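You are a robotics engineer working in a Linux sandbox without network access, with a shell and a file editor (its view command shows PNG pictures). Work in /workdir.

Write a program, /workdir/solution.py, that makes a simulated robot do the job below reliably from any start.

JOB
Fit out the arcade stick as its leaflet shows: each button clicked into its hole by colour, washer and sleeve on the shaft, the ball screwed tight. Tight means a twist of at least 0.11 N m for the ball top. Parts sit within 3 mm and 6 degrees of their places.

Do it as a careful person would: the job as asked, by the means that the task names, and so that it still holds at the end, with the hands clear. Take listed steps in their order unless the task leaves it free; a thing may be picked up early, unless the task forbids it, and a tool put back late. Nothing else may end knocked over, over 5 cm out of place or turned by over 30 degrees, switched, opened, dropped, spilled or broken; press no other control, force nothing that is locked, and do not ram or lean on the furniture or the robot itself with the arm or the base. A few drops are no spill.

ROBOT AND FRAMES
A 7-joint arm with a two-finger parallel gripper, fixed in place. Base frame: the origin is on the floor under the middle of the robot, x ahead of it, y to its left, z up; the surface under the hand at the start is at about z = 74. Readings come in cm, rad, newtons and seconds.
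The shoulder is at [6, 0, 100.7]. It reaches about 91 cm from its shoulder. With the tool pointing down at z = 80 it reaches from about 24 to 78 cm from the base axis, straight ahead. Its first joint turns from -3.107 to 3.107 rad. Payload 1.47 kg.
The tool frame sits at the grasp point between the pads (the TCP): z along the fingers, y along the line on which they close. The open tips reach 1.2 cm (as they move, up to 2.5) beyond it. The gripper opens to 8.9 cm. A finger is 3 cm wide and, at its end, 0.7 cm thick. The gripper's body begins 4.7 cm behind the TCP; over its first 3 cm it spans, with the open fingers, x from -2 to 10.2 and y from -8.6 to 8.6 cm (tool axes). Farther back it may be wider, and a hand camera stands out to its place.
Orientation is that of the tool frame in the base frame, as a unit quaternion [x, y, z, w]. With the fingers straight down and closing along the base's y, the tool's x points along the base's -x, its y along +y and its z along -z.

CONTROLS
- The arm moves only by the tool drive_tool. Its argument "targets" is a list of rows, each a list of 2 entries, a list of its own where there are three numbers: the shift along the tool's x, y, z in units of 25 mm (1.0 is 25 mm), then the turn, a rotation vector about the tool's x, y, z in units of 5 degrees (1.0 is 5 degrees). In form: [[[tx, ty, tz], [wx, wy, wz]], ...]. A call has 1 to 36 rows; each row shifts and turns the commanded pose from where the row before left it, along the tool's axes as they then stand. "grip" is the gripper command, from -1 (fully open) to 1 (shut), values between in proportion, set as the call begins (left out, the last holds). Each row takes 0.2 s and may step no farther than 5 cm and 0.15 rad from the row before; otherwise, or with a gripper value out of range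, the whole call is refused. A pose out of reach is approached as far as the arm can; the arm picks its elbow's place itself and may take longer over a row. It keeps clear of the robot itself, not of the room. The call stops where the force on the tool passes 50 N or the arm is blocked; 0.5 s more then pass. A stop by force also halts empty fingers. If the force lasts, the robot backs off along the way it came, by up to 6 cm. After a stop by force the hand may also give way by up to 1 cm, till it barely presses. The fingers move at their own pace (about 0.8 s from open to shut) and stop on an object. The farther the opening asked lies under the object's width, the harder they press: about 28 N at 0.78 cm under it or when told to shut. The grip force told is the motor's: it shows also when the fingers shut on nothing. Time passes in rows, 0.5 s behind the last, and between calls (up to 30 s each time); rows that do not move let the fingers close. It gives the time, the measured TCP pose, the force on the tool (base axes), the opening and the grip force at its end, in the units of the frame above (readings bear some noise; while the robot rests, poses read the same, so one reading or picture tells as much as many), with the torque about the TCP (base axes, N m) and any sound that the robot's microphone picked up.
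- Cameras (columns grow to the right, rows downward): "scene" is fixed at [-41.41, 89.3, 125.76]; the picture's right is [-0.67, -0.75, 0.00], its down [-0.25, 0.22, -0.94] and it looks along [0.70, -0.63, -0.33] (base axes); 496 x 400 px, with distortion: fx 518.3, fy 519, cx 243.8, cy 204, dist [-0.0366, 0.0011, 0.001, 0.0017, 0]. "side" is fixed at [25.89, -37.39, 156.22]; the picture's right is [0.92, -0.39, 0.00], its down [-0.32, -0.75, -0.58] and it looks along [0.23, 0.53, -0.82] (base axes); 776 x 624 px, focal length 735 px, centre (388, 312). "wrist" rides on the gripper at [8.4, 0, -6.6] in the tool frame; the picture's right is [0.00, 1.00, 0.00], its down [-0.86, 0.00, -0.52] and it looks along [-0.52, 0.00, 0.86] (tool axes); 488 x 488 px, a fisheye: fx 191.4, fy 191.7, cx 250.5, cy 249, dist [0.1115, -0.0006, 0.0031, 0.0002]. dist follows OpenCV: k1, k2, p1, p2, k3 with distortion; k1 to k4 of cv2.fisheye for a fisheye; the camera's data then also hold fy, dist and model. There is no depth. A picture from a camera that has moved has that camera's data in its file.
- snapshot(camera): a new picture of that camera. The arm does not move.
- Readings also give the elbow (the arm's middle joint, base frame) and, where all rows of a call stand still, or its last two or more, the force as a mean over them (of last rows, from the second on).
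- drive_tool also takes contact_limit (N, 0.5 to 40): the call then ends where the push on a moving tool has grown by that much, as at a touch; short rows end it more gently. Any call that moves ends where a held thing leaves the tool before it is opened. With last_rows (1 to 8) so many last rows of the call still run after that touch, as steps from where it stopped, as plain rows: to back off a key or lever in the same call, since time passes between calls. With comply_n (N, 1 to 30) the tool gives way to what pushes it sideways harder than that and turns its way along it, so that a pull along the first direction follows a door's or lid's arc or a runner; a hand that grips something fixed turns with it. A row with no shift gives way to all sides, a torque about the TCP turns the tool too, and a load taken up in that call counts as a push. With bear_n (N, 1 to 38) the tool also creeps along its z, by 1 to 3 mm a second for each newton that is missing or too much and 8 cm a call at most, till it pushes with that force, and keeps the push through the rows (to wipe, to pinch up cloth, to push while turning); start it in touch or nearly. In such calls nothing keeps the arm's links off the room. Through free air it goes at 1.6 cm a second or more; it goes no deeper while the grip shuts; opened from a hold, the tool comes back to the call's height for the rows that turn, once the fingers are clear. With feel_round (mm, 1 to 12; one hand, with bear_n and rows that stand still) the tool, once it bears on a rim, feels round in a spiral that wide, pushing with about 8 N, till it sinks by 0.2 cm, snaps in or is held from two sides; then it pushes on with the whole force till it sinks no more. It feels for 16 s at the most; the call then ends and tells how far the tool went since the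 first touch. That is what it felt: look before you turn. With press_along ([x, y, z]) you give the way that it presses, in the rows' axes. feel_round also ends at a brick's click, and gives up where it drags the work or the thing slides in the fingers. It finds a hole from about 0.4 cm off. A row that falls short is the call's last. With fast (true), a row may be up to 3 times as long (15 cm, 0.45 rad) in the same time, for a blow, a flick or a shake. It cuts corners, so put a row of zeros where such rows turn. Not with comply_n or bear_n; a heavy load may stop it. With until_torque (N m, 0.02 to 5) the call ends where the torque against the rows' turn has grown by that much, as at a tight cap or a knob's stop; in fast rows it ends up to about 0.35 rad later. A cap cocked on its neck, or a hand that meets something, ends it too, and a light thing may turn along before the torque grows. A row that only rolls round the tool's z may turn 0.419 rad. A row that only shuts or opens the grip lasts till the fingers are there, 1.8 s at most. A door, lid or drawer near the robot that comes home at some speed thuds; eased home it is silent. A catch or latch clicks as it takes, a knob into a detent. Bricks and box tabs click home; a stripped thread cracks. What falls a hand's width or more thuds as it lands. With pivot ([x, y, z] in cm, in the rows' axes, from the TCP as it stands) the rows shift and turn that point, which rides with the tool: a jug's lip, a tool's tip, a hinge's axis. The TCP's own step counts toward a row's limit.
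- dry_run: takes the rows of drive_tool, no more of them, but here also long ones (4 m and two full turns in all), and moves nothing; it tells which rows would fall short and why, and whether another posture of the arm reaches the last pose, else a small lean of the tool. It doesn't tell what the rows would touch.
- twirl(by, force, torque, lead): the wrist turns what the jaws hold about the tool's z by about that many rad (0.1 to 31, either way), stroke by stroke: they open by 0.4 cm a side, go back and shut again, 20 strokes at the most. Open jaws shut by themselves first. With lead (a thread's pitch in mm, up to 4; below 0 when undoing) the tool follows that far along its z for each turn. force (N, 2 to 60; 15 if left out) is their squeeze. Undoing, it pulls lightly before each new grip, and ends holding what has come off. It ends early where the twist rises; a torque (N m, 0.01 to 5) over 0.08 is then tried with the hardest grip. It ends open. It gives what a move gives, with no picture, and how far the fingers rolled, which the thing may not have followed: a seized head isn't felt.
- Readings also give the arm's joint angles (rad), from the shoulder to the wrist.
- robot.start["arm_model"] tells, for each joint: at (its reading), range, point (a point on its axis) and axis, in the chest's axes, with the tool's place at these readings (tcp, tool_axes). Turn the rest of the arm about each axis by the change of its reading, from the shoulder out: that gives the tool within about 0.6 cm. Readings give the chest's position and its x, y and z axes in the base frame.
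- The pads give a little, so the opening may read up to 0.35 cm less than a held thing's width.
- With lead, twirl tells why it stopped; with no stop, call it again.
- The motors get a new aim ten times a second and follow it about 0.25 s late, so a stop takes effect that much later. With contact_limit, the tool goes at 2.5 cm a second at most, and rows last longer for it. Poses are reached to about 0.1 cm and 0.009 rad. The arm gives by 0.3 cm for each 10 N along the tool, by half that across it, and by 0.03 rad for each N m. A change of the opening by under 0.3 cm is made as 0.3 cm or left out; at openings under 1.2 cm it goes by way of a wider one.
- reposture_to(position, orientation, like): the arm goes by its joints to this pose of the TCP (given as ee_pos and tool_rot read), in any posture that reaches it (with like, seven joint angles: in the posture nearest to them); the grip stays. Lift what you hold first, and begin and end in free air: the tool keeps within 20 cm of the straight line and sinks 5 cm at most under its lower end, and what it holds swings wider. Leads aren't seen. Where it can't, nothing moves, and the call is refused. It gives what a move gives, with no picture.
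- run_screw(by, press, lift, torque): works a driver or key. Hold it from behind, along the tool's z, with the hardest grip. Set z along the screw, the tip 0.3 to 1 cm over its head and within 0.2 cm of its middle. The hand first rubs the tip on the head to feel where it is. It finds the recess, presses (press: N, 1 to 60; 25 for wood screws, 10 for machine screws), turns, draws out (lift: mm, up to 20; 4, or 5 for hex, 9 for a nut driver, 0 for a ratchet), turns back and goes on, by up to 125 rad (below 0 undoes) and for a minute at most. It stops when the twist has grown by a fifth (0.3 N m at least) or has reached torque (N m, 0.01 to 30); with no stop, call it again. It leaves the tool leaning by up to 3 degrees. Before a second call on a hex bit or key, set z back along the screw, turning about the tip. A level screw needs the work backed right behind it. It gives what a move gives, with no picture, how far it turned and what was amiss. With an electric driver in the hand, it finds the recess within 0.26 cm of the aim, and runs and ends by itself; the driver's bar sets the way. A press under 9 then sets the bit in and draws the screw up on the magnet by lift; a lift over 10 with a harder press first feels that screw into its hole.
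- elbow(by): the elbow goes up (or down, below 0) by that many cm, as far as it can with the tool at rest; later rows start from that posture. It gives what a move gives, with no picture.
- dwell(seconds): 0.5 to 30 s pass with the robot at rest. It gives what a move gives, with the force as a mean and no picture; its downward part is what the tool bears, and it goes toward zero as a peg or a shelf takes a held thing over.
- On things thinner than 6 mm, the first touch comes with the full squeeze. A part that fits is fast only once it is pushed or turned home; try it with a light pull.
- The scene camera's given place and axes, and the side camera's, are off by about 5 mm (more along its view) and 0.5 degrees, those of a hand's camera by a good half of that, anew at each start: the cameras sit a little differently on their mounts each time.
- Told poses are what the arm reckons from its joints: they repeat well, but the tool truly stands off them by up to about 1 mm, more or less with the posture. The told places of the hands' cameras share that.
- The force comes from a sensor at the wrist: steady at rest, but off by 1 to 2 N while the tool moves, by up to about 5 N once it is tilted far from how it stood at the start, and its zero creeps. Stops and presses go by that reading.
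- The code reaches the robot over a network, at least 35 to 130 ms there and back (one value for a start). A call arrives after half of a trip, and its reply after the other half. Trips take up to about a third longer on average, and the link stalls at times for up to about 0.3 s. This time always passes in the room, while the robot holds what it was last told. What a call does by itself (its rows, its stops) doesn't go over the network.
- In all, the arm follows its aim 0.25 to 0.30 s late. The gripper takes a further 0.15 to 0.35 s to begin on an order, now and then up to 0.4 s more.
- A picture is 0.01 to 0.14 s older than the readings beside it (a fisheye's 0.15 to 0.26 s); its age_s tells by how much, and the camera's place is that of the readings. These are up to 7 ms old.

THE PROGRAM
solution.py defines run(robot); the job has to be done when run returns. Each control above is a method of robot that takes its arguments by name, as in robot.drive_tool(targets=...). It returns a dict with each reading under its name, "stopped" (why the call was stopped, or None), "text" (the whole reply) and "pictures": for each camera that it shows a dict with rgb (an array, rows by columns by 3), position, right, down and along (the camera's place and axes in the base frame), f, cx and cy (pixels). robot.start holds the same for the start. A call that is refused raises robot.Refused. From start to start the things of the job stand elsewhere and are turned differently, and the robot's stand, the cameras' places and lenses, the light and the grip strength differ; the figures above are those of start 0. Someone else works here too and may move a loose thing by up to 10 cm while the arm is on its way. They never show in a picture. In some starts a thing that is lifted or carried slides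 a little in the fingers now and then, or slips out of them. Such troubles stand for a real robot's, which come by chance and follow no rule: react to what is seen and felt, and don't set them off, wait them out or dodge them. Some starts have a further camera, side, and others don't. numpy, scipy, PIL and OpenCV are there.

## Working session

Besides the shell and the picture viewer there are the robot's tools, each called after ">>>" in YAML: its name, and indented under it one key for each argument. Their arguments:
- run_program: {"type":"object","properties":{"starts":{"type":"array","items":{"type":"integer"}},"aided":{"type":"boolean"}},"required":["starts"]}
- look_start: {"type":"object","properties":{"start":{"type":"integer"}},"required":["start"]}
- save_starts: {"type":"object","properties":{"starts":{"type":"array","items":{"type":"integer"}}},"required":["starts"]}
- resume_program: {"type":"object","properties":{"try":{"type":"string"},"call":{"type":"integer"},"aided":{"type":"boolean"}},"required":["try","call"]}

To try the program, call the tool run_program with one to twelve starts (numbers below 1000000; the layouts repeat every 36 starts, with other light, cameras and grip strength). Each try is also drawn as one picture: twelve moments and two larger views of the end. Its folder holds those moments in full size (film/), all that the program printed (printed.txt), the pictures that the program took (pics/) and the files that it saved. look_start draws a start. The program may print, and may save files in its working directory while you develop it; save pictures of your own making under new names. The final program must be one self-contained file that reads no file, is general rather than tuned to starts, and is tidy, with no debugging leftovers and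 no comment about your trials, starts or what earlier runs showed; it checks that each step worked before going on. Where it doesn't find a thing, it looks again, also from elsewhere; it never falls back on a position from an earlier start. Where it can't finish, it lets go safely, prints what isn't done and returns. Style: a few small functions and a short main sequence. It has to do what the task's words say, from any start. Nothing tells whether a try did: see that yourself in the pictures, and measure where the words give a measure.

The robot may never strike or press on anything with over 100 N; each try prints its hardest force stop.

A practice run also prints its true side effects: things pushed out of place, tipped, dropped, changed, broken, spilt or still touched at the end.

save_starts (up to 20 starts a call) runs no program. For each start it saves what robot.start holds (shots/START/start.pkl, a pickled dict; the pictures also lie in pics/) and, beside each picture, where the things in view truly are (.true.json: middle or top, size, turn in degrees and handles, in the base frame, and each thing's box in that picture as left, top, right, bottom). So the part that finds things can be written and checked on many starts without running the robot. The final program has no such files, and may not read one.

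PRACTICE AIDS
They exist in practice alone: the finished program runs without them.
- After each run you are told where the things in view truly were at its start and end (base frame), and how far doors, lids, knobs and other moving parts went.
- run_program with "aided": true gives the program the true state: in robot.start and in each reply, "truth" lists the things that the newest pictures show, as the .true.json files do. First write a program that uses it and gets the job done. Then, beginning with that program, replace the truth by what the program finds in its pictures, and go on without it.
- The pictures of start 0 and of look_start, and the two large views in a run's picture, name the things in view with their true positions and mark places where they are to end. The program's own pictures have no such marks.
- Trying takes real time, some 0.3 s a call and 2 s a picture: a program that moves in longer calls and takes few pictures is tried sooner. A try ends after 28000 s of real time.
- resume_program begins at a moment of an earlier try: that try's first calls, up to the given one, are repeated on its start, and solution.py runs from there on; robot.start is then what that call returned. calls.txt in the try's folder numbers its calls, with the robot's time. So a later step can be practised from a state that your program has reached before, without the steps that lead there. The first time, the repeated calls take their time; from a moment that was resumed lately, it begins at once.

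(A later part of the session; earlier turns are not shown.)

```bash
cd /workdir && sed -n 420,860p solution.py
```

```text
@dataclass(eq=False)
class Part:
    kind: Kind
    centre: np.ndarray
    axis: np.ndarray
    score: float = 0.0
    floor: float = 0.0

    def moved(self, origin, axes):
        """The part, given in a frame with this origin and these axes, in the outer frame."""
        return replace(self, centre=origin + axes @ self.centre, axis=axes @ self.axis)

    def within(self, origin, axes):
        return self.moved(-origin @ axes, axes.T)

    @property
    def middle(self):
        return self.centre + self.axis * (self.kind.shape.bottom + self.kind.shape.top) / 2

    @property
    def lean(self):
        return np.arccos(np.clip(self.axis[2], -1, 1))

    def apart(self, other):
        return np.linalg.norm(self.middle - other.middle)

    def outline(self, eye):
        return self.kind.shape.outline_at(self.centre, self.axis, eye)

    def support(self, view):
        """How well the edges in a view run along the part's outline: about 0 by chance, 1 at most."""
        points, tangents = self.outline(view.eye)
        shown = view.shows(view.project(points))
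        if shown.sum() < 10:
            return 0.0
        flat, ahead = (view.crossing(p[shown], self.middle[2]) for p in (points, points + 0.01 * tangents))
        match = Plan(view, self.middle, 3, 0.06).match(flat - self.middle, unit(ahead - flat))
        return match[47:54, 47:54].max()

    def fitted(self, views, spread, frame=np.eye(3), reaches=(3, 2, 1.5)):
        """The part as it best fits the views; `spread` bounds its shifts and turns in `frame`."""
        own = frame_round(self.axis)

        def pose(x):
            return self.centre + frame @ x[:3], Rotation.from_rotvec(frame @ x[3:]).as_matrix() @ own

        def outline(x, view):
            centre, axes = pose(x)
            return self.kind.shape.outline((view.eye - centre) @ axes)

        def place(x, view, points):
            centre, axes = pose(x)
            return centre + points @ axes.T

        x, shares = fit_edges(views, outline, place, np.zeros(6), np.array(spread), reaches)
        centre, axes = pose(x)
        return replace(self, centre=centre, axis=axes[:, 2], score=shares.min())


def spot_parts(view, case, on_panel):
    """Everything in a view that looks like a part resting on the panel, or else on a tray or the mat."""
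    floor = case.pose[2] if on_panel else case.table + TRAY_FLOOR
    drop = view.eye[2] - floor - 1.5
    plan = Plan(view, view.eye - drop * UP, drop, drop / 180)
    over_case = (abs(case.local(view.crossing(plan.points, case.pose[2]))[..., :2]) < CASE_HALF).all(2)
    parts = []
    for shape in (BUTTON, SMALL_BUTTON, WASHER, SLEEVE, BALL):
        for axes, height in shape.rests():
            centre = np.r_[view.eye[:2], floor + height]
            outlines = [shape.outline_at(centre, axis, view.eye) for axis in axes]
            matches = np.array([plan.match(view.crossing(points, floor + 1.5) - view.eye, tangents)
                                for points, tangents in outlines]) * (over_case == on_panel)
            colour = plan.mean(0.75 * shape.width)
            if shape is SLEEVE and len(axes) == 1:  # a standing sleeve is a light ring round a dark bore
                colour = plan.mean(shape.width)
                matches *= np.clip((colour - plan.mean(0.5)).mean(2) / 0.4, 0, 1)
                colour += 0.2 * (colour - plan.mean(0.5))
            for kind in (kind for kind in KINDS if kind.shape is shape and case.lacks(kind)):
                unlike = (((tint(colour - case.colour) - kind.tint) / [0.25, 0.25, 0.65]) ** 2).sum(2)
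                score = matches.max(0) * np.exp(-unlike ** 2 / 4)
                for row, column in plan.peaks(score, 0.4, 5):
                    best = matches[:, row, column].argmax()
                    found = view.crossing(plan.points[row, column], outlines[best][0][:, 2].mean())
                    part = Part(kind, np.r_[found[:2], centre[2]], axes[best], score[row, column], floor)
                    parts.append(part if on_panel or not on_mat(view, case, part) else lowered(view, part))
    return [part for part in parts if not case.holds(part)]


def on_mat(view, case, part):
    """True if the part has the blue mat all round it."""
    points = part.outline(view.eye)[0]
    middle = np.r_[part.centre[:2], points[:, 2].mean()]
    around = view.sample(view.project(points + 0.45 * unit(points - middle))[None])[0]
    return np.median(tint(np.log(around + 12) - case.colour) @ [-1, 1, 0]) > 0.2


def lowered(view, part):
    """The same sighting, taken to rest on the mat instead of a tray."""
    centre = view.crossing(part.centre, part.centre[2] - TRAY_FLOOR)
    return replace(part, centre=centre, floor=part.floor - TRAY_FLOOR)


# ---------------------------------------------------------------- the case

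class Case:
    """The case's pose (x, y, panel height, yaw), its open holes and the parts fitted so far."""

    def __init__(self):
        self.pose = np.array([0, 0, TABLE_GUESS + CASE_HEIGHT, 0])
        self.holes = {**dict.fromkeys(BIG_HOLES, 1.53), START_HOLE: 1.22, SHAFT: 1.11}
        self.parts = []
        self.lever = SHAFT_HEIGHT
        self.colour = None
        self.next_hole = SHAFT

    @property
    def table(self):
        return self.pose[2] - CASE_HEIGHT

    @property
    def forward(self):
        """The direction across the case that leads away from the robot."""
        return self.pose[3] + np.pi / 2 * np.sign(np.sin(bearing(self.pose) - self.pose[3]))

    def at(self, spot, height=0.0):
        return self.place(self.pose, None, np.array([*spot, height]))

    def local(self, points):
        return (points - self.pose[:3]) @ Rotation.from_rotvec(self.pose[3] * UP).as_matrix()

    @staticmethod
    def place(pose, view, points):
        return pose[:3] + points @ Rotation.from_rotvec(pose[3] * UP).as_matrix().T

    def outline(self, pose, view):
        points, tangents = join([ring(np.array([*hole, 0]), radius) for hole, radius in self.holes.items()]
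                                + [part.outline(self.local(view.eye)) for part in self.parts])
        return points[points[:, 2] >= 0], tangents[points[:, 2] >= 0]

    def add(self, kind, hole, height):
        self.holes.pop(hole, None)
        self.parts.append(Part(kind, np.array([*hole, height]), UP))

    def lacks(self, kind):
        """How many parts of this kind are still to be fitted."""
        return (2 if kind.shape is BUTTON else 1) - sum(part.kind is kind for part in self.parts)

    def bears(self, part):
        return part.floor > self.table + CASE_HEIGHT / 2

    def holds(self, part):
        """True if what was seen there is the lever or a fitted button; buttons are told apart by colour."""
        local, is_button = self.local(part.middle), part.kind.shape in (BUTTON, SMALL_BUTTON)
        taken = [(fitted.centre[:2], 2.0) for fitted in self.parts
                 if (fitted.kind is part.kind if is_button else fitted.kind is not DUST_WASHER)]
        taken.append((SHAFT, 1.1))
        return local[2] > 0 and any(np.linalg.norm(local[:2] - spot) < reach for spot, reach in taken)

    def room(self, points):
        """The least distance of these points from the case with its buttons and lever."""
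        local = self.local(points)
        boxes = [((0, 0, -3), (*CASE_HALF, 3)), ((4.9, -0.3, 0), (7.4, 4.4, 0.6)),
                 ((*SHAFT, 0), (0.7, 0.7, SHAFT_HEIGHT))]
        return min(np.linalg.norm(np.maximum(abs(local - middle) - half, 0), axis=1).min()
                   for middle, half in boxes)

    def fouling(self, points):
        """How far these points reach sideways into the shaft or the fitted parts."""
        local = self.local(points)
        studs = [(part.centre[:2], part.kind.shape.radius_at(local[:, 2] - part.centre[2] - 0.1))
                 for part in self.parts] + [(SHAFT, 0.6 * (local[:, 2] < SHAFT_HEIGHT))]
        return max(np.max(1.15 * radii - np.linalg.norm(local[:, :2] - spot, axis=1), initial=0)
                   for spot, radii in studs)

    def overhang(self, points):
        """How far these points reach into where the leaflet may lean, close behind the case."""
        ahead = (points - self.pose[:3]) @ heading(self.forward) - 0.55 * (points[:, 2] - self.table)
        return max(ahead.max() - CASE_HALF[1], 0)

    def search(self, view):
        """Look for the pattern of the eight big holes anywhere in a view."""
        plan = Plan(view, np.r_[view.tool[:2], self.pose[2]], 45, 0.15)
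        score = np.max([plan.match(*ring(0, radius)) for radius in (1.4, 1.52, 1.64)], 0)
        spots = np.array([complex(*plan.points[cell][:2]) for cell in plan.peaks(score, 0.4, 40)])
        holes = np.array([complex(*hole) for hole in BIG_HOLES])
        best, pose = 6.0, None
        for (a, b), (i, j) in itertools.product(itertools.permutations(spots, 2), ((0, 3), (4, 7), (1, 7))):
            turn = (b - a) / (holes[j] - holes[i])
            if abs(abs(turn) - 1) < 0.12:
                expected = a + (holes - holes[i]) * turn
                votes = np.exp(-(abs(expected[:, None] - spots).min(1) / 0.5) ** 2).sum()
                if votes > best:
                    middle = expected.mean() - holes.mean() * turn / abs(turn)
                    best, pose = votes, [middle.real, middle.imag, self.pose[2], np.angle(turn)]
        if pose is not None:
            self.pose = np.array(pose)
        return pose is not None

    def track(self, view):
        """Refine the pose in a view. False if the case isn't where it was."""
        pose, shares = fit_edges([view], self.outline, self.place, self.pose, np.array([1, 1, 0.001, 0.1]))
        if shares[0] > 0.55:
            self.pose = np.r_[pose[:2], self.pose[2], pose[3]]
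        return shares[0] > 0.55


# ---------------------------------------------------------------- getting about

@dataclass
class Pose:
    p: np.ndarray
    yaw: float
    tilt: float

    @property
    def axes(self):
        return tool_axes(self.yaw, self.tilt)

    @property
    def wrist(self):
        """The yaw as the last joint has to make it."""
        return wrap(self.yaw - bearing(self.p))

    def back(self, distance):
        return self.p - distance * self.axes[:, 2], self.yaw, self.tilt

    def placed(self, tool_points):
        return self.p + tool_points @ self.axes.T


def block_points(*spans):
    return box_corners(*(np.linspace(*span, 5) for span in spans))


@cache
def finger_points(opening):
    half, tip = opening / 2, tip_reach(opening)
    return np.vstack([block_points((-1.5, 1.5), side * (half + np.array([0, 0.7])), (tip - 2, tip))
                      for side in (-1, 1)])


@cache
def hand_points(opening):
    """Points that fill out the fingers' links, the gripper's body and the camera, in the tool frame."""
    half, tip = opening / 2, tip_reach(opening)
    blocks = [((-2.3, 2.3), (-5, 5), (-9, -4.5)), ((-4, 4), (-5.5, 5.5), (-28, -11)),
              ((-6, -3), (-2.5, 2.5), (-13, -8)), ((7, 11), (-1.6, 1.6), (-10, -5.5))]
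    for side in (-1, 1):
        blocks += [((-1.5, 1.5), side * (half + np.array([0, 1.8])), (tip - 5, tip - 2.2)),
                   ((-1, 1), side * (half + np.array([0, 4.2])), (-7, tip - 6))]
    return np.vstack([block_points(*block) for block in blocks])


def safe_level(arm, case, goal, tilt):
    """The TCP height at which the hand clears the case on its way to a goal; loads are carried low."""
    points = np.vstack([finger_points(arm.opening), hand_points(arm.opening)])
    sink = max(-(points @ tool_axes(0.0, t)[2]).min() for t in (0.0, tilt, arm.tilt))
    hang = max(-arm.held.kind.shape.bottom - 0.4, 0.4) if arm.held else 0.4
    to_lever = np.linalg.norm((np.linspace(arm.p, goal, 40) - case.at(SHAFT))[:, :2], axis=1).min()
    low = arm.held and to_lever > 5.5 and max(abs(tilt), abs(arm.tilt)) < 0.3
    return case.pose[2] + (BUTTON_HEIGHT if low else case.lever) + 0.8 + sink + hang


def unwind(arm, case):
    """Bring the elbow, which wanders sideways as the arm works, back over the arm; done high and close in."""
    spot = np.r_[(SHOULDER + 44 * heading(bearing(arm.p)))[:2], case.pose[2] + 16]
    arm.move(np.r_[arm.p[:2], spot[2]])
    arm.move(spot, tilt=0.0)
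    if arm.p[2] > spot[2] - 3:
        with suppress(arm.robot.Refused):
            arm.read(arm.robot.reposture_to(
                position=spot.tolist(), orientation=Rotation.from_matrix(tool_axes(arm.yaw)).as_quat().tolist(),
                like=[bearing(spot), 0, 0, 2, 0, 1, wrap(bearing(spot) - arm.yaw)]))


def cross(arm, p, yaw, tilt):
    """Go straight across. A steep tilt is eased while the hand turns, or the wrist could flip over."""
    legs = [(p, yaw, tilt)]
    if max(tilt, arm.tilt) > 0.5 and abs(wrap(yaw - arm.yaw)) > 0.5:
        legs = [(arm.p, arm.yaw, min(arm.tilt, 0.3)), (p, yaw, min(tilt, 0.3))] + legs
    return all(arm.move(*leg, step=2 if arm.held else 3) for leg in legs)


def travel(arm, case, p, yaw, tilt=0.0):
    """Go up, across and down to a pose."""
    for _ in range(2):
        level = safe_level(arm, case, p, tilt)
        if ((arm.p[2] > level - 0.3 or arm.move(np.r_[arm.p[:2], level]))
                and cross(arm, np.r_[p[:2], max(level, p[2])], yaw, tilt)
                and (p[2] > level - 0.1 or arm.move(p, yaw, tilt, step=0.5, contact_limit=8))):
            return
        if arm.stopped:
            break
        unwind(arm, case)
    slipped = arm.held and not arm.holds(arm.held.kind.shape)
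    raise Mishap("the part slipped out" if slipped else "the way is blocked")


def camera_over(point, level, yaw, tilt):
    """The TCP position at this level that puts the camera straight above a point."""
    return np.r_[(point - tool_axes(yaw, tilt) @ CAMERA)[:2], level]


def look_down(arm, case, point, yaw, tilt=0.0):
    tilt = np.clip(tilt, 0, 0.5)
    p = within_reach(camera_over(point, case.pose[2] + 8, yaw, tilt), yaw, tilt)
    travel(arm, case, np.r_[p[:2], safe_level(arm, case, p, tilt)], yaw, tilt)
    return arm.look()


def awkwardness(arm, case, pose, opening):
    """The cost of working at a pose: endless out of reach, high near the case, table or leaflet."""
    lifted = np.r_[pose.back(5)[0][:2], case.pose[2] + 8]
    if not all(reachable(p, pose.yaw, pose.tilt) for p in (pose.p, lifted)):
        return np.inf
    hand, fingers = pose.placed(hand_points(opening)), pose.placed(finger_points(opening))
    room = min(case.room(hand), hand[:, 2].min() - case.table - 1.2,
               case.room(fingers) if pose.p[2] < case.pose[2] else np.inf)
    looking = fingers + camera_over(pose.p, lifted[2], pose.yaw, 0.0) - pose.p
    return (20 * max(0.8 - room, 0) + 0.3 * case.overhang(np.vstack([hand, looking]))
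            + 0.1 * abs(pose.wrist - wrap(arm.yaw - bearing(arm.p))))


# ---------------------------------------------------------------- finding things

def find_case(arm, case):
    """Find the case from where the hand is, or else from high up along the bench."""
    if case.search(arm.look()):
        return
    for radius, direction in itertools.product((50, 38, 60), (bearing(arm.p), 0.6, 0.0, 1.2, -0.6, 1.8)):
        travel(arm, case, SHOULDER + radius * heading(direction) + 4 * UP, direction, 0.2)
        if case.search(arm.look()):
            return
    raise Failed("the case was not found")


def touch_panel(arm, case):
    """Feel the panel's height with the shut fingers."""
    spot = case.at((-4.5, -5.0))
    arm.grip(0)
    travel(arm, case, spot + 4.5 * UP, arm.yaw)
    arm.move(spot + UP, step=0.2, contact_limit=3)
    if not arm.stopped:
        raise Mishap("the panel was not felt")
    case.pose[2] = arm.p[2] - tip_reach(0)
    arm.move(arm.p + 5 * UP)


def view_case(arm, case):
    """Pictures of the panel from five sides, with the big holes' pixels in each."""
    side = np.sign(wrap(arm.yaw - bearing(arm.p))) or 1
    views, pixels = [], []
    arm.grip(FULL_OPENING)
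    stations = (2.4, 7, 4, 11), (1.3, -1, 0, 9), (0, 3, -5, 13), (-1.3, 8, 0, 9), (-2.4, 2, 4, 11)
    for turn, ahead, aside, height in stations:
        yaw = bearing(case.at(MIDDLE)) + side * turn
        p = case.at(MIDDLE, height) + tool_axes(yaw) @ [ahead - CAMERA[0], aside, 0]
        travel(arm, case, within_reach(p, yaw), yaw)
        view = arm.look()
        if case.search(view):
            pose, _ = fit_edges([view], case.outline, case.place, case.pose, np.array([1, 1, 2, 0.1]), (5, 3, 2))
            views.append(view)
            pixels.append(view.project(case.place(pose, view, np.c_[BIG_HOLES, np.zeros(8)])))
    if len(views) < 4:
        raise Mishap("the case is out of sight")
    return views, pixels


def calibrate(arm, case):
    """Measure the case's pose and colour, and how the camera sits on the hand."""
    def place(x, view, points):
        view.remount(x[4:])
        return case.place(x, view, points)

    def residuals(x):
        gaps = [view.project(place(x, view, np.c_[BIG_HOLES, np.zeros(8)])) - seen
                for view, seen in zip(views, pixels)]
        return np.r_[np.ravel(gaps), (x - start) / spread]

    find_case(arm, case)
    views, pixels = view_case(arm, case)
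    touch_panel(arm, case)
    start, spread = np.r_[case.pose, arm.mount], np.array([2, 2, 0.001, 0.1, 0.5, 0.5, 1, 0.02, 0.02, 0.02])
    x, shares = fit_edges(views, case.outline, place, least_squares(residuals, start, x_scale=spread).x, spread)
    if shares.min() < 0.6:
        raise Mishap("the pictures of the case disagree")
    case.pose, arm.mount = x[:4], x[4:]
    bare = np.array([[case.at((along, -6)) for along in range(-12, 13)]])
    case.colour = np.median(np.log([view.sample(view.project(bare)) + 12 for view in views]), (0, 1, 2))


def sweep(arm, case, shift):
    """Views of the bench along a line that runs `shift` ahead of the case's middle."""
    arm.grip(FULL_OPENING)
    along = heading(case.forward - np.pi / 2)
    along *= np.sign((case.pose[:3] - arm.p) @ along) or 1
    views = []
    for x in (-33, -22, -9, 9, 22, 33):
        point = case.pose[:3] + x * along + shift * heading(case.forward)
        yaw = bearing(point)
        point = SHOULDER + np.clip(np.linalg.norm((point - SHOULDER)[:2]), 28, 80) * heading(yaw)
        for tilt in (0.45, 0.2, 0.0, 0.7):
            p = camera_over(point, case.table + 17, yaw, tilt)
            if reachable(p, yaw, tilt):
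                travel(arm, case, p, yaw, tilt)
                views.append(arm.look())
                if abs(x) < 10 and not case.track(views[-1]) and case.search(views[-1]):
                    case.track(views[-1])
                break
    return views


def survey(views, case):
    """The parts that are seen in two views; near the leaflet, with its drawings, they have to be seen well."""
    def borne_out(part):
        nearest = sorted(views, key=lambda view: np.linalg.norm(view.eye - part.middle))[:3]
        support = np.mean(sorted(part.support(view) for view in nearest)[-2:])
        return replace(part, score=(part.score + support) / 2)

    sightings = [spot_parts(view, case, False) + spot_parts(view, case, True) for view in views]
    pairs = []
    for first, second in itertools.combinations(sightings, 2):
        pairs += [replace(a if a.score > b.score else b, score=(a.score + b.score) / 2 - 0.1 * a.apart(b))
                  for a, b in itertools.product(first, second) if a.kind is b.kind and a.apart(b) < 0.9]
    parts = [borne_out(part) for part in pairs if part.score > 0.43]
    return [part for part in parts if part.score > 0.45 + 0.01 * case.overhang(part.middle[None])]


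class Stock:
    """The loose parts as last seen, and the sightings and grasps that came to nothing."""

    def __init__(self):
        self.parts, self.doubts, self.misses = [], [], []
        self.begin()

    def begin(self):
        """Start afresh for the next part."""
        self.spilt, self.shifts = False, itertools.cycle(SWEEP_LINES)

    def promise(self, part):
        """How well a part was seen, with a lead for the way that parts are laid out."""
```

```bash
cd /workdir && sed -n 860,1300p solution.py; cat tmp/t64.py
```

```text
        """How well a part was seen, with a lead for the way that parts are laid out."""
        doubts = sum(part.apart(other) < 1 and part.axis @ other.axis > 0.8 for other in self.doubts)
        return part.score + 0.05 * (part.lean < 0.1) - 0.15 * doubts

    def mistaken(self, part):
        """True if what lies there looks more like a part of another kind."""
        return any(other.kind is not part.kind and other.score > part.score and other.apart(part) < 1.5
                   for other in self.parts)

    def rank(self, case, part):
        """Only a spilt part can lie on the panel; there it would be in the way, so it goes first."""
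        return self.promise(part) - 0.1 * self.mistaken(part) + (0.4 if self.spilt else -0.2) * case.bears(part)

    def count(self, kind):
        """In how many places, up to two, parts of this kind are known."""
        known = [part for part in self.parts if part.kind is kind and not self.mistaken(part)]
        return bool(known) + any(part.apart(known[0]) > 3 for part in known)

    def take(self, arm, case, kind):
        """Strike off and return the likeliest part of a kind, sweeping the bench while one is missing."""
        for _ in SWEEP_LINES:
            if self.count(kind) >= case.lacks(kind):
                break
            self.parts += survey(sweep(arm, case, next(self.shifts)), case)
        choices = [part for part in self.parts if part.kind is kind]
        if not choices:
            raise Failed(f"no {kind.name} was found")
        guess = max(choices, key=lambda part: self.rank(case, part))
        self.parts = [part for part in self.parts if part.apart(guess) > 2]
        return guess


# ---------------------------------------------------------------- taking a part

def righting_tilt(held):
    """The tool's tilt at which the held part stands upright."""
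    return np.arctan2(held.axis[0], -held.axis[2])


def upside_up(held):
    """A washer or sleeve goes on either way round: count its axis towards the hand."""
    if held.kind.shape in (WASHER, SLEEVE) and held.axis[2] > 0:
        return replace(held, axis=-held.axis)
    return held


def fits_in(held):
    """True if the part can be fitted the way it is held."""
    least, most = {BALL: (-0.15, 0.15), WASHER: (-0.4, 0.6), SLEEVE: TILT_RANGE}.get(held.kind.shape, (-0.3, 0.3))
    return least < righting_tilt(held) < most


def resting_tilt(held):
    """The tool's tilt for setting the held part down, and whether it then stands or lies."""
    tilt = righting_tilt(held)
    stands = abs(tilt) < 0.4 if held.kind.shape is SLEEVE else TILT_RANGE[0] < tilt < TILT_RANGE[1]
    return tilt if stands else tilt - np.sign(tilt) * 1.5, stands


def regrasps(held):
    """How often the held part has to be set down and taken anew before it can be fitted."""
    tilt, stands = resting_tilt(held)
    return 0 if fits_in(held) else 1 if stands else 2 if TILT_RANGE[0] < tilt < TILT_RANGE[1] else 9


def grasp_choices(part):
    """Grasps that close square to the part's axis and keep the finger tips off the floor."""
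    shape, spare = part.kind.shape, part.centre[2] - part.floor - 0.08
    upright = abs(part.axis[2]) > 0.97
    if upright:
        yaws = bearing(part.centre) + np.arange(-2.55, 2.56, 0.15)
    else:
        yaws = np.arctan2(part.axis[1], part.axis[0]) + np.array([0, np.pi])
    slides = (0,) if shape is not SLEEVE else (0, 0.45) if upright else (0, -0.5, 0.5, -1, 1)
    for yaw, tilt, slide in itertools.product(yaws, (0, 0.12, 0.24, 0.36, 0.48, 0.64, 0.8, -0.24, -0.5), slides):
        needed = 1.5 - (spare - shape.overlap * np.cos(tilt)) / max(abs(np.sin(tilt)), 0.01)
        x = -np.sign(tilt) * np.clip(2 * abs(tilt) if upright else needed, 0, 0.9)
        overlap = min(shape.overlap, (spare - (1.5 - abs(x)) * abs(np.sin(tilt))) / np.cos(tilt))
        if overlap > -0.02:
            centre = part.centre + slide * part.axis
            yield Pose(centre - tool_axes(yaw, tilt) @ [x, 0, tip_reach(shape.width) - overlap], yaw, tilt)


def crowding(view, part):
    """A function that tells how much a grasp is hindered by what a view shows round the part."""
    plan = Plan(view, np.r_[part.centre[:2], part.floor + 0.9], 7, 0.1)
    corner = plan.points[0, 0]
    own = (view.crossing(part.outline(view.eye)[0], corner[2]) - corner)[:, :2] / plan.cell
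    mask = cv2.fillConvexPoly(np.zeros(plan.field.shape), cv2.convexHull(own.round().astype(np.int32)), 1)
    edges = np.clip((abs(plan.field) - 0.8) / 0.15, 0, 1) * (1 - cv2.dilate(mask, np.ones((9, 9))))
    edges = cv2.GaussianBlur(edges, None, 2)
    # The washer's rails run along its tray, and the fingers have to close across them.
    grain = np.angle(plan.field[np.linalg.norm(plan.points - part.centre, axis=2) < 6.5].mean()) / 2

    def cost(grasp):
        tips = grasp.placed(finger_points(part.kind.shape.width + FINGER_PLAY))
        under = map_coordinates(edges, ((tips - corner) / plan.cell).T[1::-1], order=1)
        low = under * (tips[:, 2] < part.floor + 1.35)
        return (3 * under.mean() + 60 * low.mean() + 4 * low.max()
                + 20 * (part.kind.shape is WASHER) * np.cos(grasp.yaw - grain) ** 2)

    return cost


def plan_grasp(arm, case, stock, part, view=None):
    """The reachable grasp that has most room and needs least turning of the part."""
    def cost(grasp):
        held = upside_up(part.within(grasp.p, grasp.axes))
        turning = 2 * abs(grasp.tilt) + (8 if case.bears(part) else 4) * regrasps(held)
        if fits_in(held) and not any(reachable(goal, bearing(goal) + turn, righting_tilt(held))
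                                     for turn in (0, 1.5, 2.4)):
            turning += 3  # a far hole is only reached with a hand that leans outward
        repeats = sum(np.linalg.norm(grasp.p - miss.p) < 1.5 and np.trace(grasp.axes.T @ miss.axes) > 2.9
                      for miss in stock.misses)
        return (awkwardness(arm, case, grasp, opening) + 40 * case.fouling(grasp.placed(finger_points(opening)))
                + (crowded(grasp) if view else 0) + turning + 5 * repeats
                + 0.2 * abs(abs(grasp.wrist) - 1.6) + 0.3 * abs(held.centre @ held.axis + grip_depth))

    crowded, goal = view and crowding(view, part), case.at(case.next_hole, 7)
    opening = part.kind.shape.width + FINGER_PLAY
    grip_depth = tip_reach(part.kind.shape.width) - part.kind.shape.overlap
    best = min(grasp_choices(part), key=cost, default=None)
    if best is None or cost(best) == np.inf:
        raise Mishap(f"the {part.kind.name} is out of reach")
    return best


def settled(part, views):
    """The part as fitted to the view from above, scored by how well all views bear it out."""
    standing = abs(part.axis[2]) > 0.95
    lean = 0.001 if part.kind.shape in (BALL, SLEEVE) else 0.2
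    free = part.fitted(views, [0.5, 0.5, 0.5, lean, lean, 0.001 if standing else 0.3])
    if free.support(views[-1]) < 0.33:  # moved since the first view, or never there
        return replace(part, score=0.0)
    rise, sway = abs(free.centre[2] - part.centre[2]), abs(free.lean - part.lean)
    score = 0.35 * part.score + 0.65 * free.score - 0.125 * rise - 0.1 * sway
    if rise > 0.6 or sway > 0.3 or 0.3 < part.axis[2] < 0.95:
        return replace(free, score=score)
    resting = part if standing else replace(part, axis=free.axis)
    return replace(resting.fitted(views[:1], [0.3, 0.3] + [0.001] * 4, reaches=(2, 1.5)), score=score)


def inspect(arm, case, stock, guess):
    """Look at a part from above and from the side. Returns it with a grasp, the hand near it."""
    arm.grip(guess.kind.shape.width + FINGER_PLAY)
    grasp = plan_grasp(arm, case, stock, guess)
    above = look_down(arm, case, guess.middle, grasp.yaw, grasp.tilt)
    rivals = [part for part in spot_parts(above, case, case.bears(guess)) if part.apart(guess) < 1.7]
    likely = max((part for part in rivals if part.kind is guess.kind), key=stock.promise, default=None)
    if likely is None:
        raise Mishap(f"the {guess.kind.name} is not where it was")
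    travel(arm, case, *plan_grasp(arm, case, stock, likely, above).back(3.5))
    views = [above, arm.look()]
    rivals = [settled(rival, views) for rival in rivals]
    others = [part.score for part in rivals if part.kind is not guess.kind]
    least = max(others + [0.4 if case.bears(guess) else 0.5])
    part = max((part for part in rivals if part.score > least), key=stock.promise, default=None)
    if part is None:
        raise Mishap(f"the {guess.kind.name} is not there at a closer look")
    return part, plan_grasp(arm, case, stock, part, above)


def seen_in_hand(arm, view, held):
    """Where the held part appears to be, in the tool frame."""
    fit = held.moved(arm.p, arm.axes).fitted([view], [0.02, 0.3, 0.3] + [0.001] * 3, arm.axes, (4, 2.5, 1.5))
    return fit.within(arm.p, arm.axes) if fit.score > 0.5 else held


def pick(arm, case, stock, part, grasp):
    """Close on the part, check the grip and lift it."""
    shape = part.kind.shape
    if abs(wrap(grasp.yaw - arm.yaw)) + abs(grasp.tilt - arm.tilt) > 0.35:
        travel(arm, case, *grasp.back(3.5))
    for distance, step in ((1.2, 0.5), (0.4, 0.3), (0, 0.2)):
        arrived = arm.move(*grasp.back(distance), step=step, contact_limit=4)
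        if not arrived and np.linalg.norm(arm.p - grasp.p) > 0.25:
            stock.misses.append(grasp)
            arm.move(*grasp.back(3.5))
            raise Mishap(f"something is in the way to the {part.kind.name}")
    arm.grip(shape.width - 1)
    if not arm.holds(shape, 0.25):
        stock.misses.append(grasp)
        arm.grip(shape.width + FINGER_PLAY)
        raise Mishap(f"the {part.kind.name} was missed")
    arm.held = upside_up(part.within(arm.p, arm.axes))
    arm.held.centre[1] = arm.held.axis[1] = 0
    arm.sight = seen_in_hand(arm, arm.look(), arm.held)
    arm.held.centre[1] = arm.sight.centre[1]
    if not (arm.move(arm.p + 1.5 * UP, step=0.5) and arm.move(arm.p - 3 * arm.axes[:, 2])):
        raise Mishap(f"the {part.kind.name} did not come up")


def along_wall(case, part):
    """Where the finger tips go, and at what yaw, to close on a part along the case's wall."""
    local = case.local(part.middle)[:2]
    gaps = abs(local) - CASE_HALF
    outward = case.pose[3] + np.pi / 2 * gaps.argmax() + np.pi * (local[gaps.argmax()] < 0)
    return np.r_[part.middle[:2], case.table + 0.4] + max(1.8 - gaps.max(), 0) * heading(outward), outward


def crosswise(part, grasp):
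    """The same, to close across the usual grasp and so high that the tips clear rims and buttons."""
    return np.r_[part.middle[:2], max(part.floor + 0.9, part.middle[2] - 0.5)], grasp.yaw + np.pi / 2


def lift_out(arm, case, stock, part, tips, yaw):
    """Take a part that is hemmed in or lies oddly just as it comes, to put it down where there is room."""
    grasps = [Pose(tips + tip_reach(0) * UP, yaw + turn, 0.0) for turn in (0, np.pi)]
    grasp = min(grasps, key=lambda pose: awkwardness(arm, case, pose, 5))
    stock.misses.append(grasp)
    arm.grip(part.kind.shape.width + 2)
    travel(arm, case, grasp.p, grasp.yaw)
    arm.grip(0)
    if arm.opening < 1:
        arm.grip(3)
        raise Mishap(f"the {part.kind.name} was missed")
    arm.held = Part(part.kind, np.r_[tips[:2], part.floor - part.kind.shape.bottom], UP).within(arm.p, arm.axes)


def check_hold(arm, view):
    """Follow a slide of the part down the fingers, and mask the part in the view."""
    if not arm.holds(arm.held.kind.shape):
        raise Mishap(f"the {arm.held.kind.name} was lost")
    sight = seen_in_hand(arm, view, arm.sight)
    if sight.centre[2] - arm.sight.centre[2] > 0.18:
        arm.held = replace(arm.held, centre=arm.held.centre + sight.centre - arm.sight.centre)
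        arm.sight = sight
    view.hide(sight.outline(CAMERA)[0] * 1.08 - sight.centre * 0.08)


def let_go(arm):
    arm.held = None
    arm.grip(arm.opening + 0.75)
    arm.move(arm.p + 3 * UP, step=1)


def placing_pose(arm, case, targets, tilt, wrist=None):
    """The handiest pose at this tilt that brings the held part's centre to one of the targets."""
    poses = [Pose(target - tool_axes(yaw, tilt) @ arm.held.centre, yaw, tilt)
             for target in targets for yaw in bearing(target) + np.arange(-2.4, 2.41, 0.15)]
    return min(poses, key=lambda pose: awkwardness(arm, case, pose, arm.held.kind.shape.width + 0.7)
               + (0 if wrist is None else abs(pose.wrist - wrist)))


def set_down(arm, case):
    """Put the held part on a bare spot of the panel: upright if the hand can tilt so far, else lying."""
    held, shape = arm.held, arm.held.kind.shape
    tilt, stands = resting_tilt(held)
    spots = [case.at(spot, -shape.bottom if stands else shape.width / 2) for spot in FREE_SPOTS]
    pose = placing_pose(arm, case, spots, np.clip(tilt, *TILT_RANGE), None if stands else 1.6)
    travel(arm, case, pose.p + 2.2 * UP, pose.yaw, pose.tilt)
    arm.move(pose.p - UP, step=0.15, contact_limit=3)
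    let_go(arm)
    return replace(held.moved(pose.p, pose.axes), score=2.0, floor=case.pose[2])


def take_up(arm, case, stock, part):
    """Get a sighted part into the hand. True if it is held so that it can be fitted."""
    try:
        if not case.bears(part) and case.room(part.middle[None]) < (2 if part.lean < 0.1 else 3.9):
            lift_out(arm, case, stock, part, *along_wall(case, part))
            return False
        part, grasp = inspect(arm, case, stock, part)
        if len(stock.misses) % 2 and (part.lean > 0.1 or part.score < 0.7):
            lift_out(arm, case, stock, part, *crosswise(part, grasp))
            return False
        pick(arm, case, stock, part, grasp)
        return fits_in(arm.held)
    except Mishap:
        stock.doubts.append(part)
        raise


def fetch(arm, case, stock, kind):
    """Take a part of this kind, setting it down and taking it anew until it is held the right way."""
    for _ in range(6):
        ready = take_up(arm, case, stock, stock.take(arm, case, kind))
        stock.doubts, stock.misses = [], []
        if ready:
            return
        stock.parts.append(set_down(arm, case))
    raise Failed(f"the {kind.name} could not be turned upright")


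# ---------------------------------------------------------------- fitting a part

def insert(arm, case, hole, entry, depth, enough, wrist=None):
    """Lower the held part `depth` into or onto its place; its lower end meets that at `entry`."""
    def pose(height):
        end = arm.held.centre + shape.bottom * arm.held.axis
        return case.at(hole, entry + height) - tool_axes(yaw, tilt) @ end

    shape, tilt = arm.held.kind.shape, righting_tilt(arm.held)
    for _ in range(4):
        yaw = placing_pose(arm, case, [case.at(hole, entry - depth - shape.bottom)], tilt, wrist).yaw
        view = look_down(arm, case, (case.at(hole) + case.at(MIDDLE)) / 2, yaw, tilt)
        check_hold(arm, view)
        if not case.track(view):
            find_case(arm, case)
            continue
        travel(arm, case, pose(1.5), yaw, tilt)
        for height, step in ((0.7, 0.3), (0.25, 0.2), (-depth, 0.15)):
            if not arm.move(pose(height), yaw, tilt, step=step, contact_limit=6):
                break
        if arm.holds(shape) and arm.p[2] > pose(-enough)[2]:
            arm.rest(3, bear_n=4, feel_round=2.5, press_along=(-UP @ arm.axes).tolist())
        if arm.p[2] <= pose(-enough)[2] and arm.holds(shape):
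            return
    raise Mishap(f"the {arm.held.kind.name} would not go in")


def confirm(arm, case, kind, height):
    """Check by eye that a part sits on the shaft at this height."""
    for turn in (1.3, -1.3, 0.0):
        yaw = bearing(case.at(SHAFT)) + turn * (np.sign(wrap(arm.yaw - bearing(arm.p))) or 1)
        view = look_down(arm, case, case.at(SHAFT) + 6 * heading(yaw), yaw)
        tracked = case.track(view)
        expected = Part(kind, case.at(SHAFT, height), UP)
        seen = expected.fitted([view], [0.3, 0.3, 0.1] + [0.001] * 3, reaches=(5, 3, 1.5))
        if seen.score > 0.7:
            return seen
        if not tracked:
            find_case(arm, case)
    raise Mishap(f"the {kind.name} is not on the shaft")


def press(arm, case, hole, force, yaw, tilt):
    """Push a button home with the shut fingers. Returns the height at which its top stops."""
    def tips_at(height):
        return case.at(hole, height) - tip_reach(0) * tool_axes(yaw, tilt)[:, 2], yaw, tilt

    if np.linalg.norm(arm.p - tips_at(1.7)[0]) > 3:
        travel(arm, case, *tips_at(4))
    arm.move(*tips_at(1.7), step=0.5, contact_limit=10)
    arm.move(*tips_at(-0.5), step=0.2, contact_limit=force)
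    top = arm.p[2] - tips_at(0)[0][2]
    arm.move(arm.p + 3 * UP)
    return top


def fit_button(arm, case, hole):
    """Set the button into its hole and press until it is heard or felt to be home."""
    kind = arm.held.kind
    arm.heard = ""
    insert(arm, case, hole, 0, 0.8, 0.5)
    let_go(arm)
    arm.grip(0)
    yaw, tilt = arm.yaw, 0.0 if reachable(case.at(hole, 7), arm.yaw) else arm.tilt
    for force in (20, 28, 28):
        top = press(arm, case, hole, force, yaw, tilt)
        if -0.4 < top - BUTTON_HEIGHT < (0.25 if "snap" in arm.heard else 0.05):
            return case.add(kind, hole, 0.08)
        if not case.track(look_down(arm, case, case.at(MIDDLE), yaw)):
            find_case(arm, case)
    raise Mishap(f"the {kind.name} did not click")


def fit_washer(arm, case, hole):
    insert(arm, case, hole, SHAFT_HEIGHT, 2.8, 1.5)
    let_go(arm)
    confirm(arm, case, DUST_WASHER, 0.1)
    case.add(DUST_WASHER, hole, 0.1)


def fit_sleeve(arm, case, hole):
    insert(arm, case, hole, SHAFT_HEIGHT, 3.1 if abs(righting_tilt(arm.held)) < 0.5 else 1.9, 1.5)
    let_go(arm)
    confirm(arm, case, SHAFT_SLEEVE, 1.35)


def fit_ball(arm, case, hole):
    """Set the ball on the thread and turn it until the twist is reached."""
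    insert(arm, case, hole, SHAFT_HEIGHT, 0.6, 0.15, wrist=2.4)
    arm.held, case.lever = None, SHAFT_HEIGHT + 2.9
    for _ in range(5):
        if not arm.read(arm.robot.twirl(by=25, force=15, torque=BALL_TWIST, lead=1.0)):
            break
    tight = "torque asked" in (arm.stopped or "")
    arm.move(arm.p + 5 * UP)
    confirm(arm, case, BALL_TOP, 4.2)
    if not tight:
        raise Failed("the ball did not tighten")


def install(arm, case, stock, kind, hole, fit):
    """Fetch and fit one part. After a mishap, the bench is looked over afresh."""
    case.next_hole = hole
    try:
        if arm.held:
            set_down(arm, case)
        if abs(arm.joints[2]) > 1:
            unwind(arm, case)
        fetch(arm, case, stock, kind)
        stock.spilt = True
        fit(arm, case, hole)
    except Mishap:
        stock.parts = []
        stock.spilt |= arm.held is not None
        if not arm.holds(kind.shape):
            arm.held = None
        raise
    stock.begin()


def persist(step, attempts):
    """Repeat a step until it passes without a mishap."""
    for _ in range(attempts - 1):
        try:
            return step()
        except Mishap as mishap:
            print(f"Trying again: {mishap}.")
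    return step()


def withdraw(arm, case):
    """Put down whatever is still held, on the panel or else right below, and lift the hand clear."""
    if arm.held:
        with suppress(Failed, arm.robot.Refused):
            set_down(arm, case)
    if arm.held:
        arm.move(np.r_[arm.p[:2], case.table], step=0.3, contact_limit=3)
        let_go(arm)
    arm.move(arm.p + 5 * UP)


def run(robot):
    arm, case, stock = Arm(robot), Case(), Stock()
    steps = [(kind, hole, fit_button) for kind, hole in LEAFLET_BUTTONS]
    steps += [(DUST_WASHER, SHAFT, fit_washer), (SHAFT_SLEEVE, SHAFT, fit_sleeve), (BALL_TOP, SHAFT, fit_ball)]
    try:
        persist(lambda: calibrate(arm, case), 3)
        while steps:
            persist(lambda: install(arm, case, stock, *steps[0]), 12)
            steps.pop(0)
        print("The arcade stick is fitted out.")
    except (Failed, robot.Refused) as failure:
        print(f"Stopped: {failure}. Not fitted: {', '.join(step[0].name for step in steps)}.")
    withdraw(arm, case)
import numpy as np,glob,os,cv2
# case x y yaw; washer, sleeve, R Y G B B G R Y, white, ball
D={72:"51.1 18.4 -97 51.8 27.6 51.8 27.6 48.7 11.9 47.7 8.2 49.2 15.6 51.6 7.7 48.2 19.6 52.7 11.4 52.2 19.1 53.1 15.2 58.5 19.3 51.8 27.6",
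73:"48.5 8.8 93 49.4 -.5 49.4 -.4 49.7 15.6 46 11.6 50 11.8 46.1 19.2 51.6 8.1 45.7 15.4 47.6 7.9 50.1 19.5 41.4 6.6 49.5 -.4",
74:"48.3 14.7 -90 48 23.9 48 23.9 49.3 15.5 46 4.1 46.7 11.7 50 4.1 45.3 15.5 50.7 7.9 46.7 7.9 50.7 11.7 55.5 16.4 48 23.9",
75:"46.4 23.7 -91 46.2 32.9 46.2 32.9 47.4 24.5 44 13.2 44.7 20.7 48 13.1 43.4 24.6 48.7 16.8 44.7 16.9 48.7 20.6 53.7 25.3 46.2 32.9",
76:"24.9 50.1 -52 18.9 57.2 18.9 57.1 27.7 43.7 28.6 49.2 25.4 46.7 32.8 42.8 22 48.9 30.9 46.2 25.2 51.3 29.6 40.4 29.5 55.9 18.9 57.1",
77:"50.3 13.4 -87 49.4 22.6 49.4 22.5 51.2 14.2 48.6 2.7 48.8 10.3 52.6 2.9 47.2 14 53 6.7 49 6.5 52.8 10.5 57.4 15.5 49.4 22.5",
78:"26.5 51.2 -33 18.6 55.9 18.6 55.9 26.3 52.5 34.1 43.5 28.1 48.2 36.3 46.9 24.1 49.1 33.4 49.5 31.2 46.1 30.3 51.6 28.9 58.2 18.6 55.9",
79:"52 24.5 -92 51.9 33.8 51.9 33.7 50.2 17.8 54.3 21.5 54.2 17.7 53.5 13.9 49 25.4 50.3 21.6 53 25.3 49.5 14 59.3 26.1 51.9 33.7",
80:"45.7 21.9 -89 45.1 31 45.1 31.1 46.6 22.7 43.6 11.2 44.1 18.9 47.6 11.3 42.6 22.6 48.1 15.1 44.1 15.1 48.1 18.9 52.8 23.8 45.1 31.1",
81:"43.8 10.9 -86 42.9 20 42.9 20 44.8 11.7 42.3 .1 42.4 7.8 46.3 .4 40.8 11.5 46.7 4.2 42.7 4 46.4 8 50.9 13.1 42.9 20",
82:"36.3 44.7 -46 29.7 51.1 29.7 51.2 36.5 46 42 35.5 37.2 41.4 44.9 38.3 33.6 43.2 42.7 41.5 39.8 38.7 40.1 44.2 40.3 51 29.7 51.1",
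90:"33.9 58.5 -50 27.8 65.4 27.8 65.3 37 52.2 37.7 57.7 40.1 54.8 42.1 51.5 31.1 57.2 34.6 55.2 34.2 59.8 39 48.9 38.3 64.5 27.7 65.3"}
P={'S':[(-9.2,-.4)],'R':[(-.8,1),(6.8,-1.6)],'Y':[(3,2.4),(10.6,-2.2)],'G':[(6.8,2.4),(3,-1.6)],'B':[(10.6,1.8),(-.8,-3)],'W':[(-1.8,7.2)]}
for s,t in D.items():
    v=np.array(t.split(),float); z=(v[3::2]-v[0]+1j*(v[4::2]-v[1]))*np.exp(-1j*np.radians(v[2]))
    print(s,'worst offset mm',round(10*max(min(abs(q-complex(*h)) for h in P[k]) for q,k in zip(z,'SSRYGBBGRYWS')),1),end='; ')
print()
for s in (72,73,76,77):
    T={int(l.split()[0]):float(l.split()[1]) for l in open(f'runs/033_start{s}/calls.txt')}
    ims=[]
    for f in sorted(glob.glob(f'runs/033_start{s}/pics/*_wrist.png'))[13:]:
        n=int(os.path.basename(f)[:3]); im=cv2.resize(cv2.imread(f)[20:400,54:434],(100,100),interpolation=cv2.INTER_AREA)
        cv2.putText(im,f'{n}',(2,10),0,.35,(255,255,255),1); ims.append(im)
    ims+=[0*ims[0]]*(-len(ims)%14)
    cv2.imwrite(f'tmp/m{s}.png',np.vstack([np.hstack(ims[i:i+14]) for i in range(0,len(ims),14)]))
cv2.imwrite('tmp/o.png',np.vstack([cv2.imread(f'tmp/m{s}.png') for s in (73,77)]))
cv2.imwrite('tmp/o2.png',np.vstack([cv2.imread(f'tmp/m{s}.png') for s in (72,76)]))
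```

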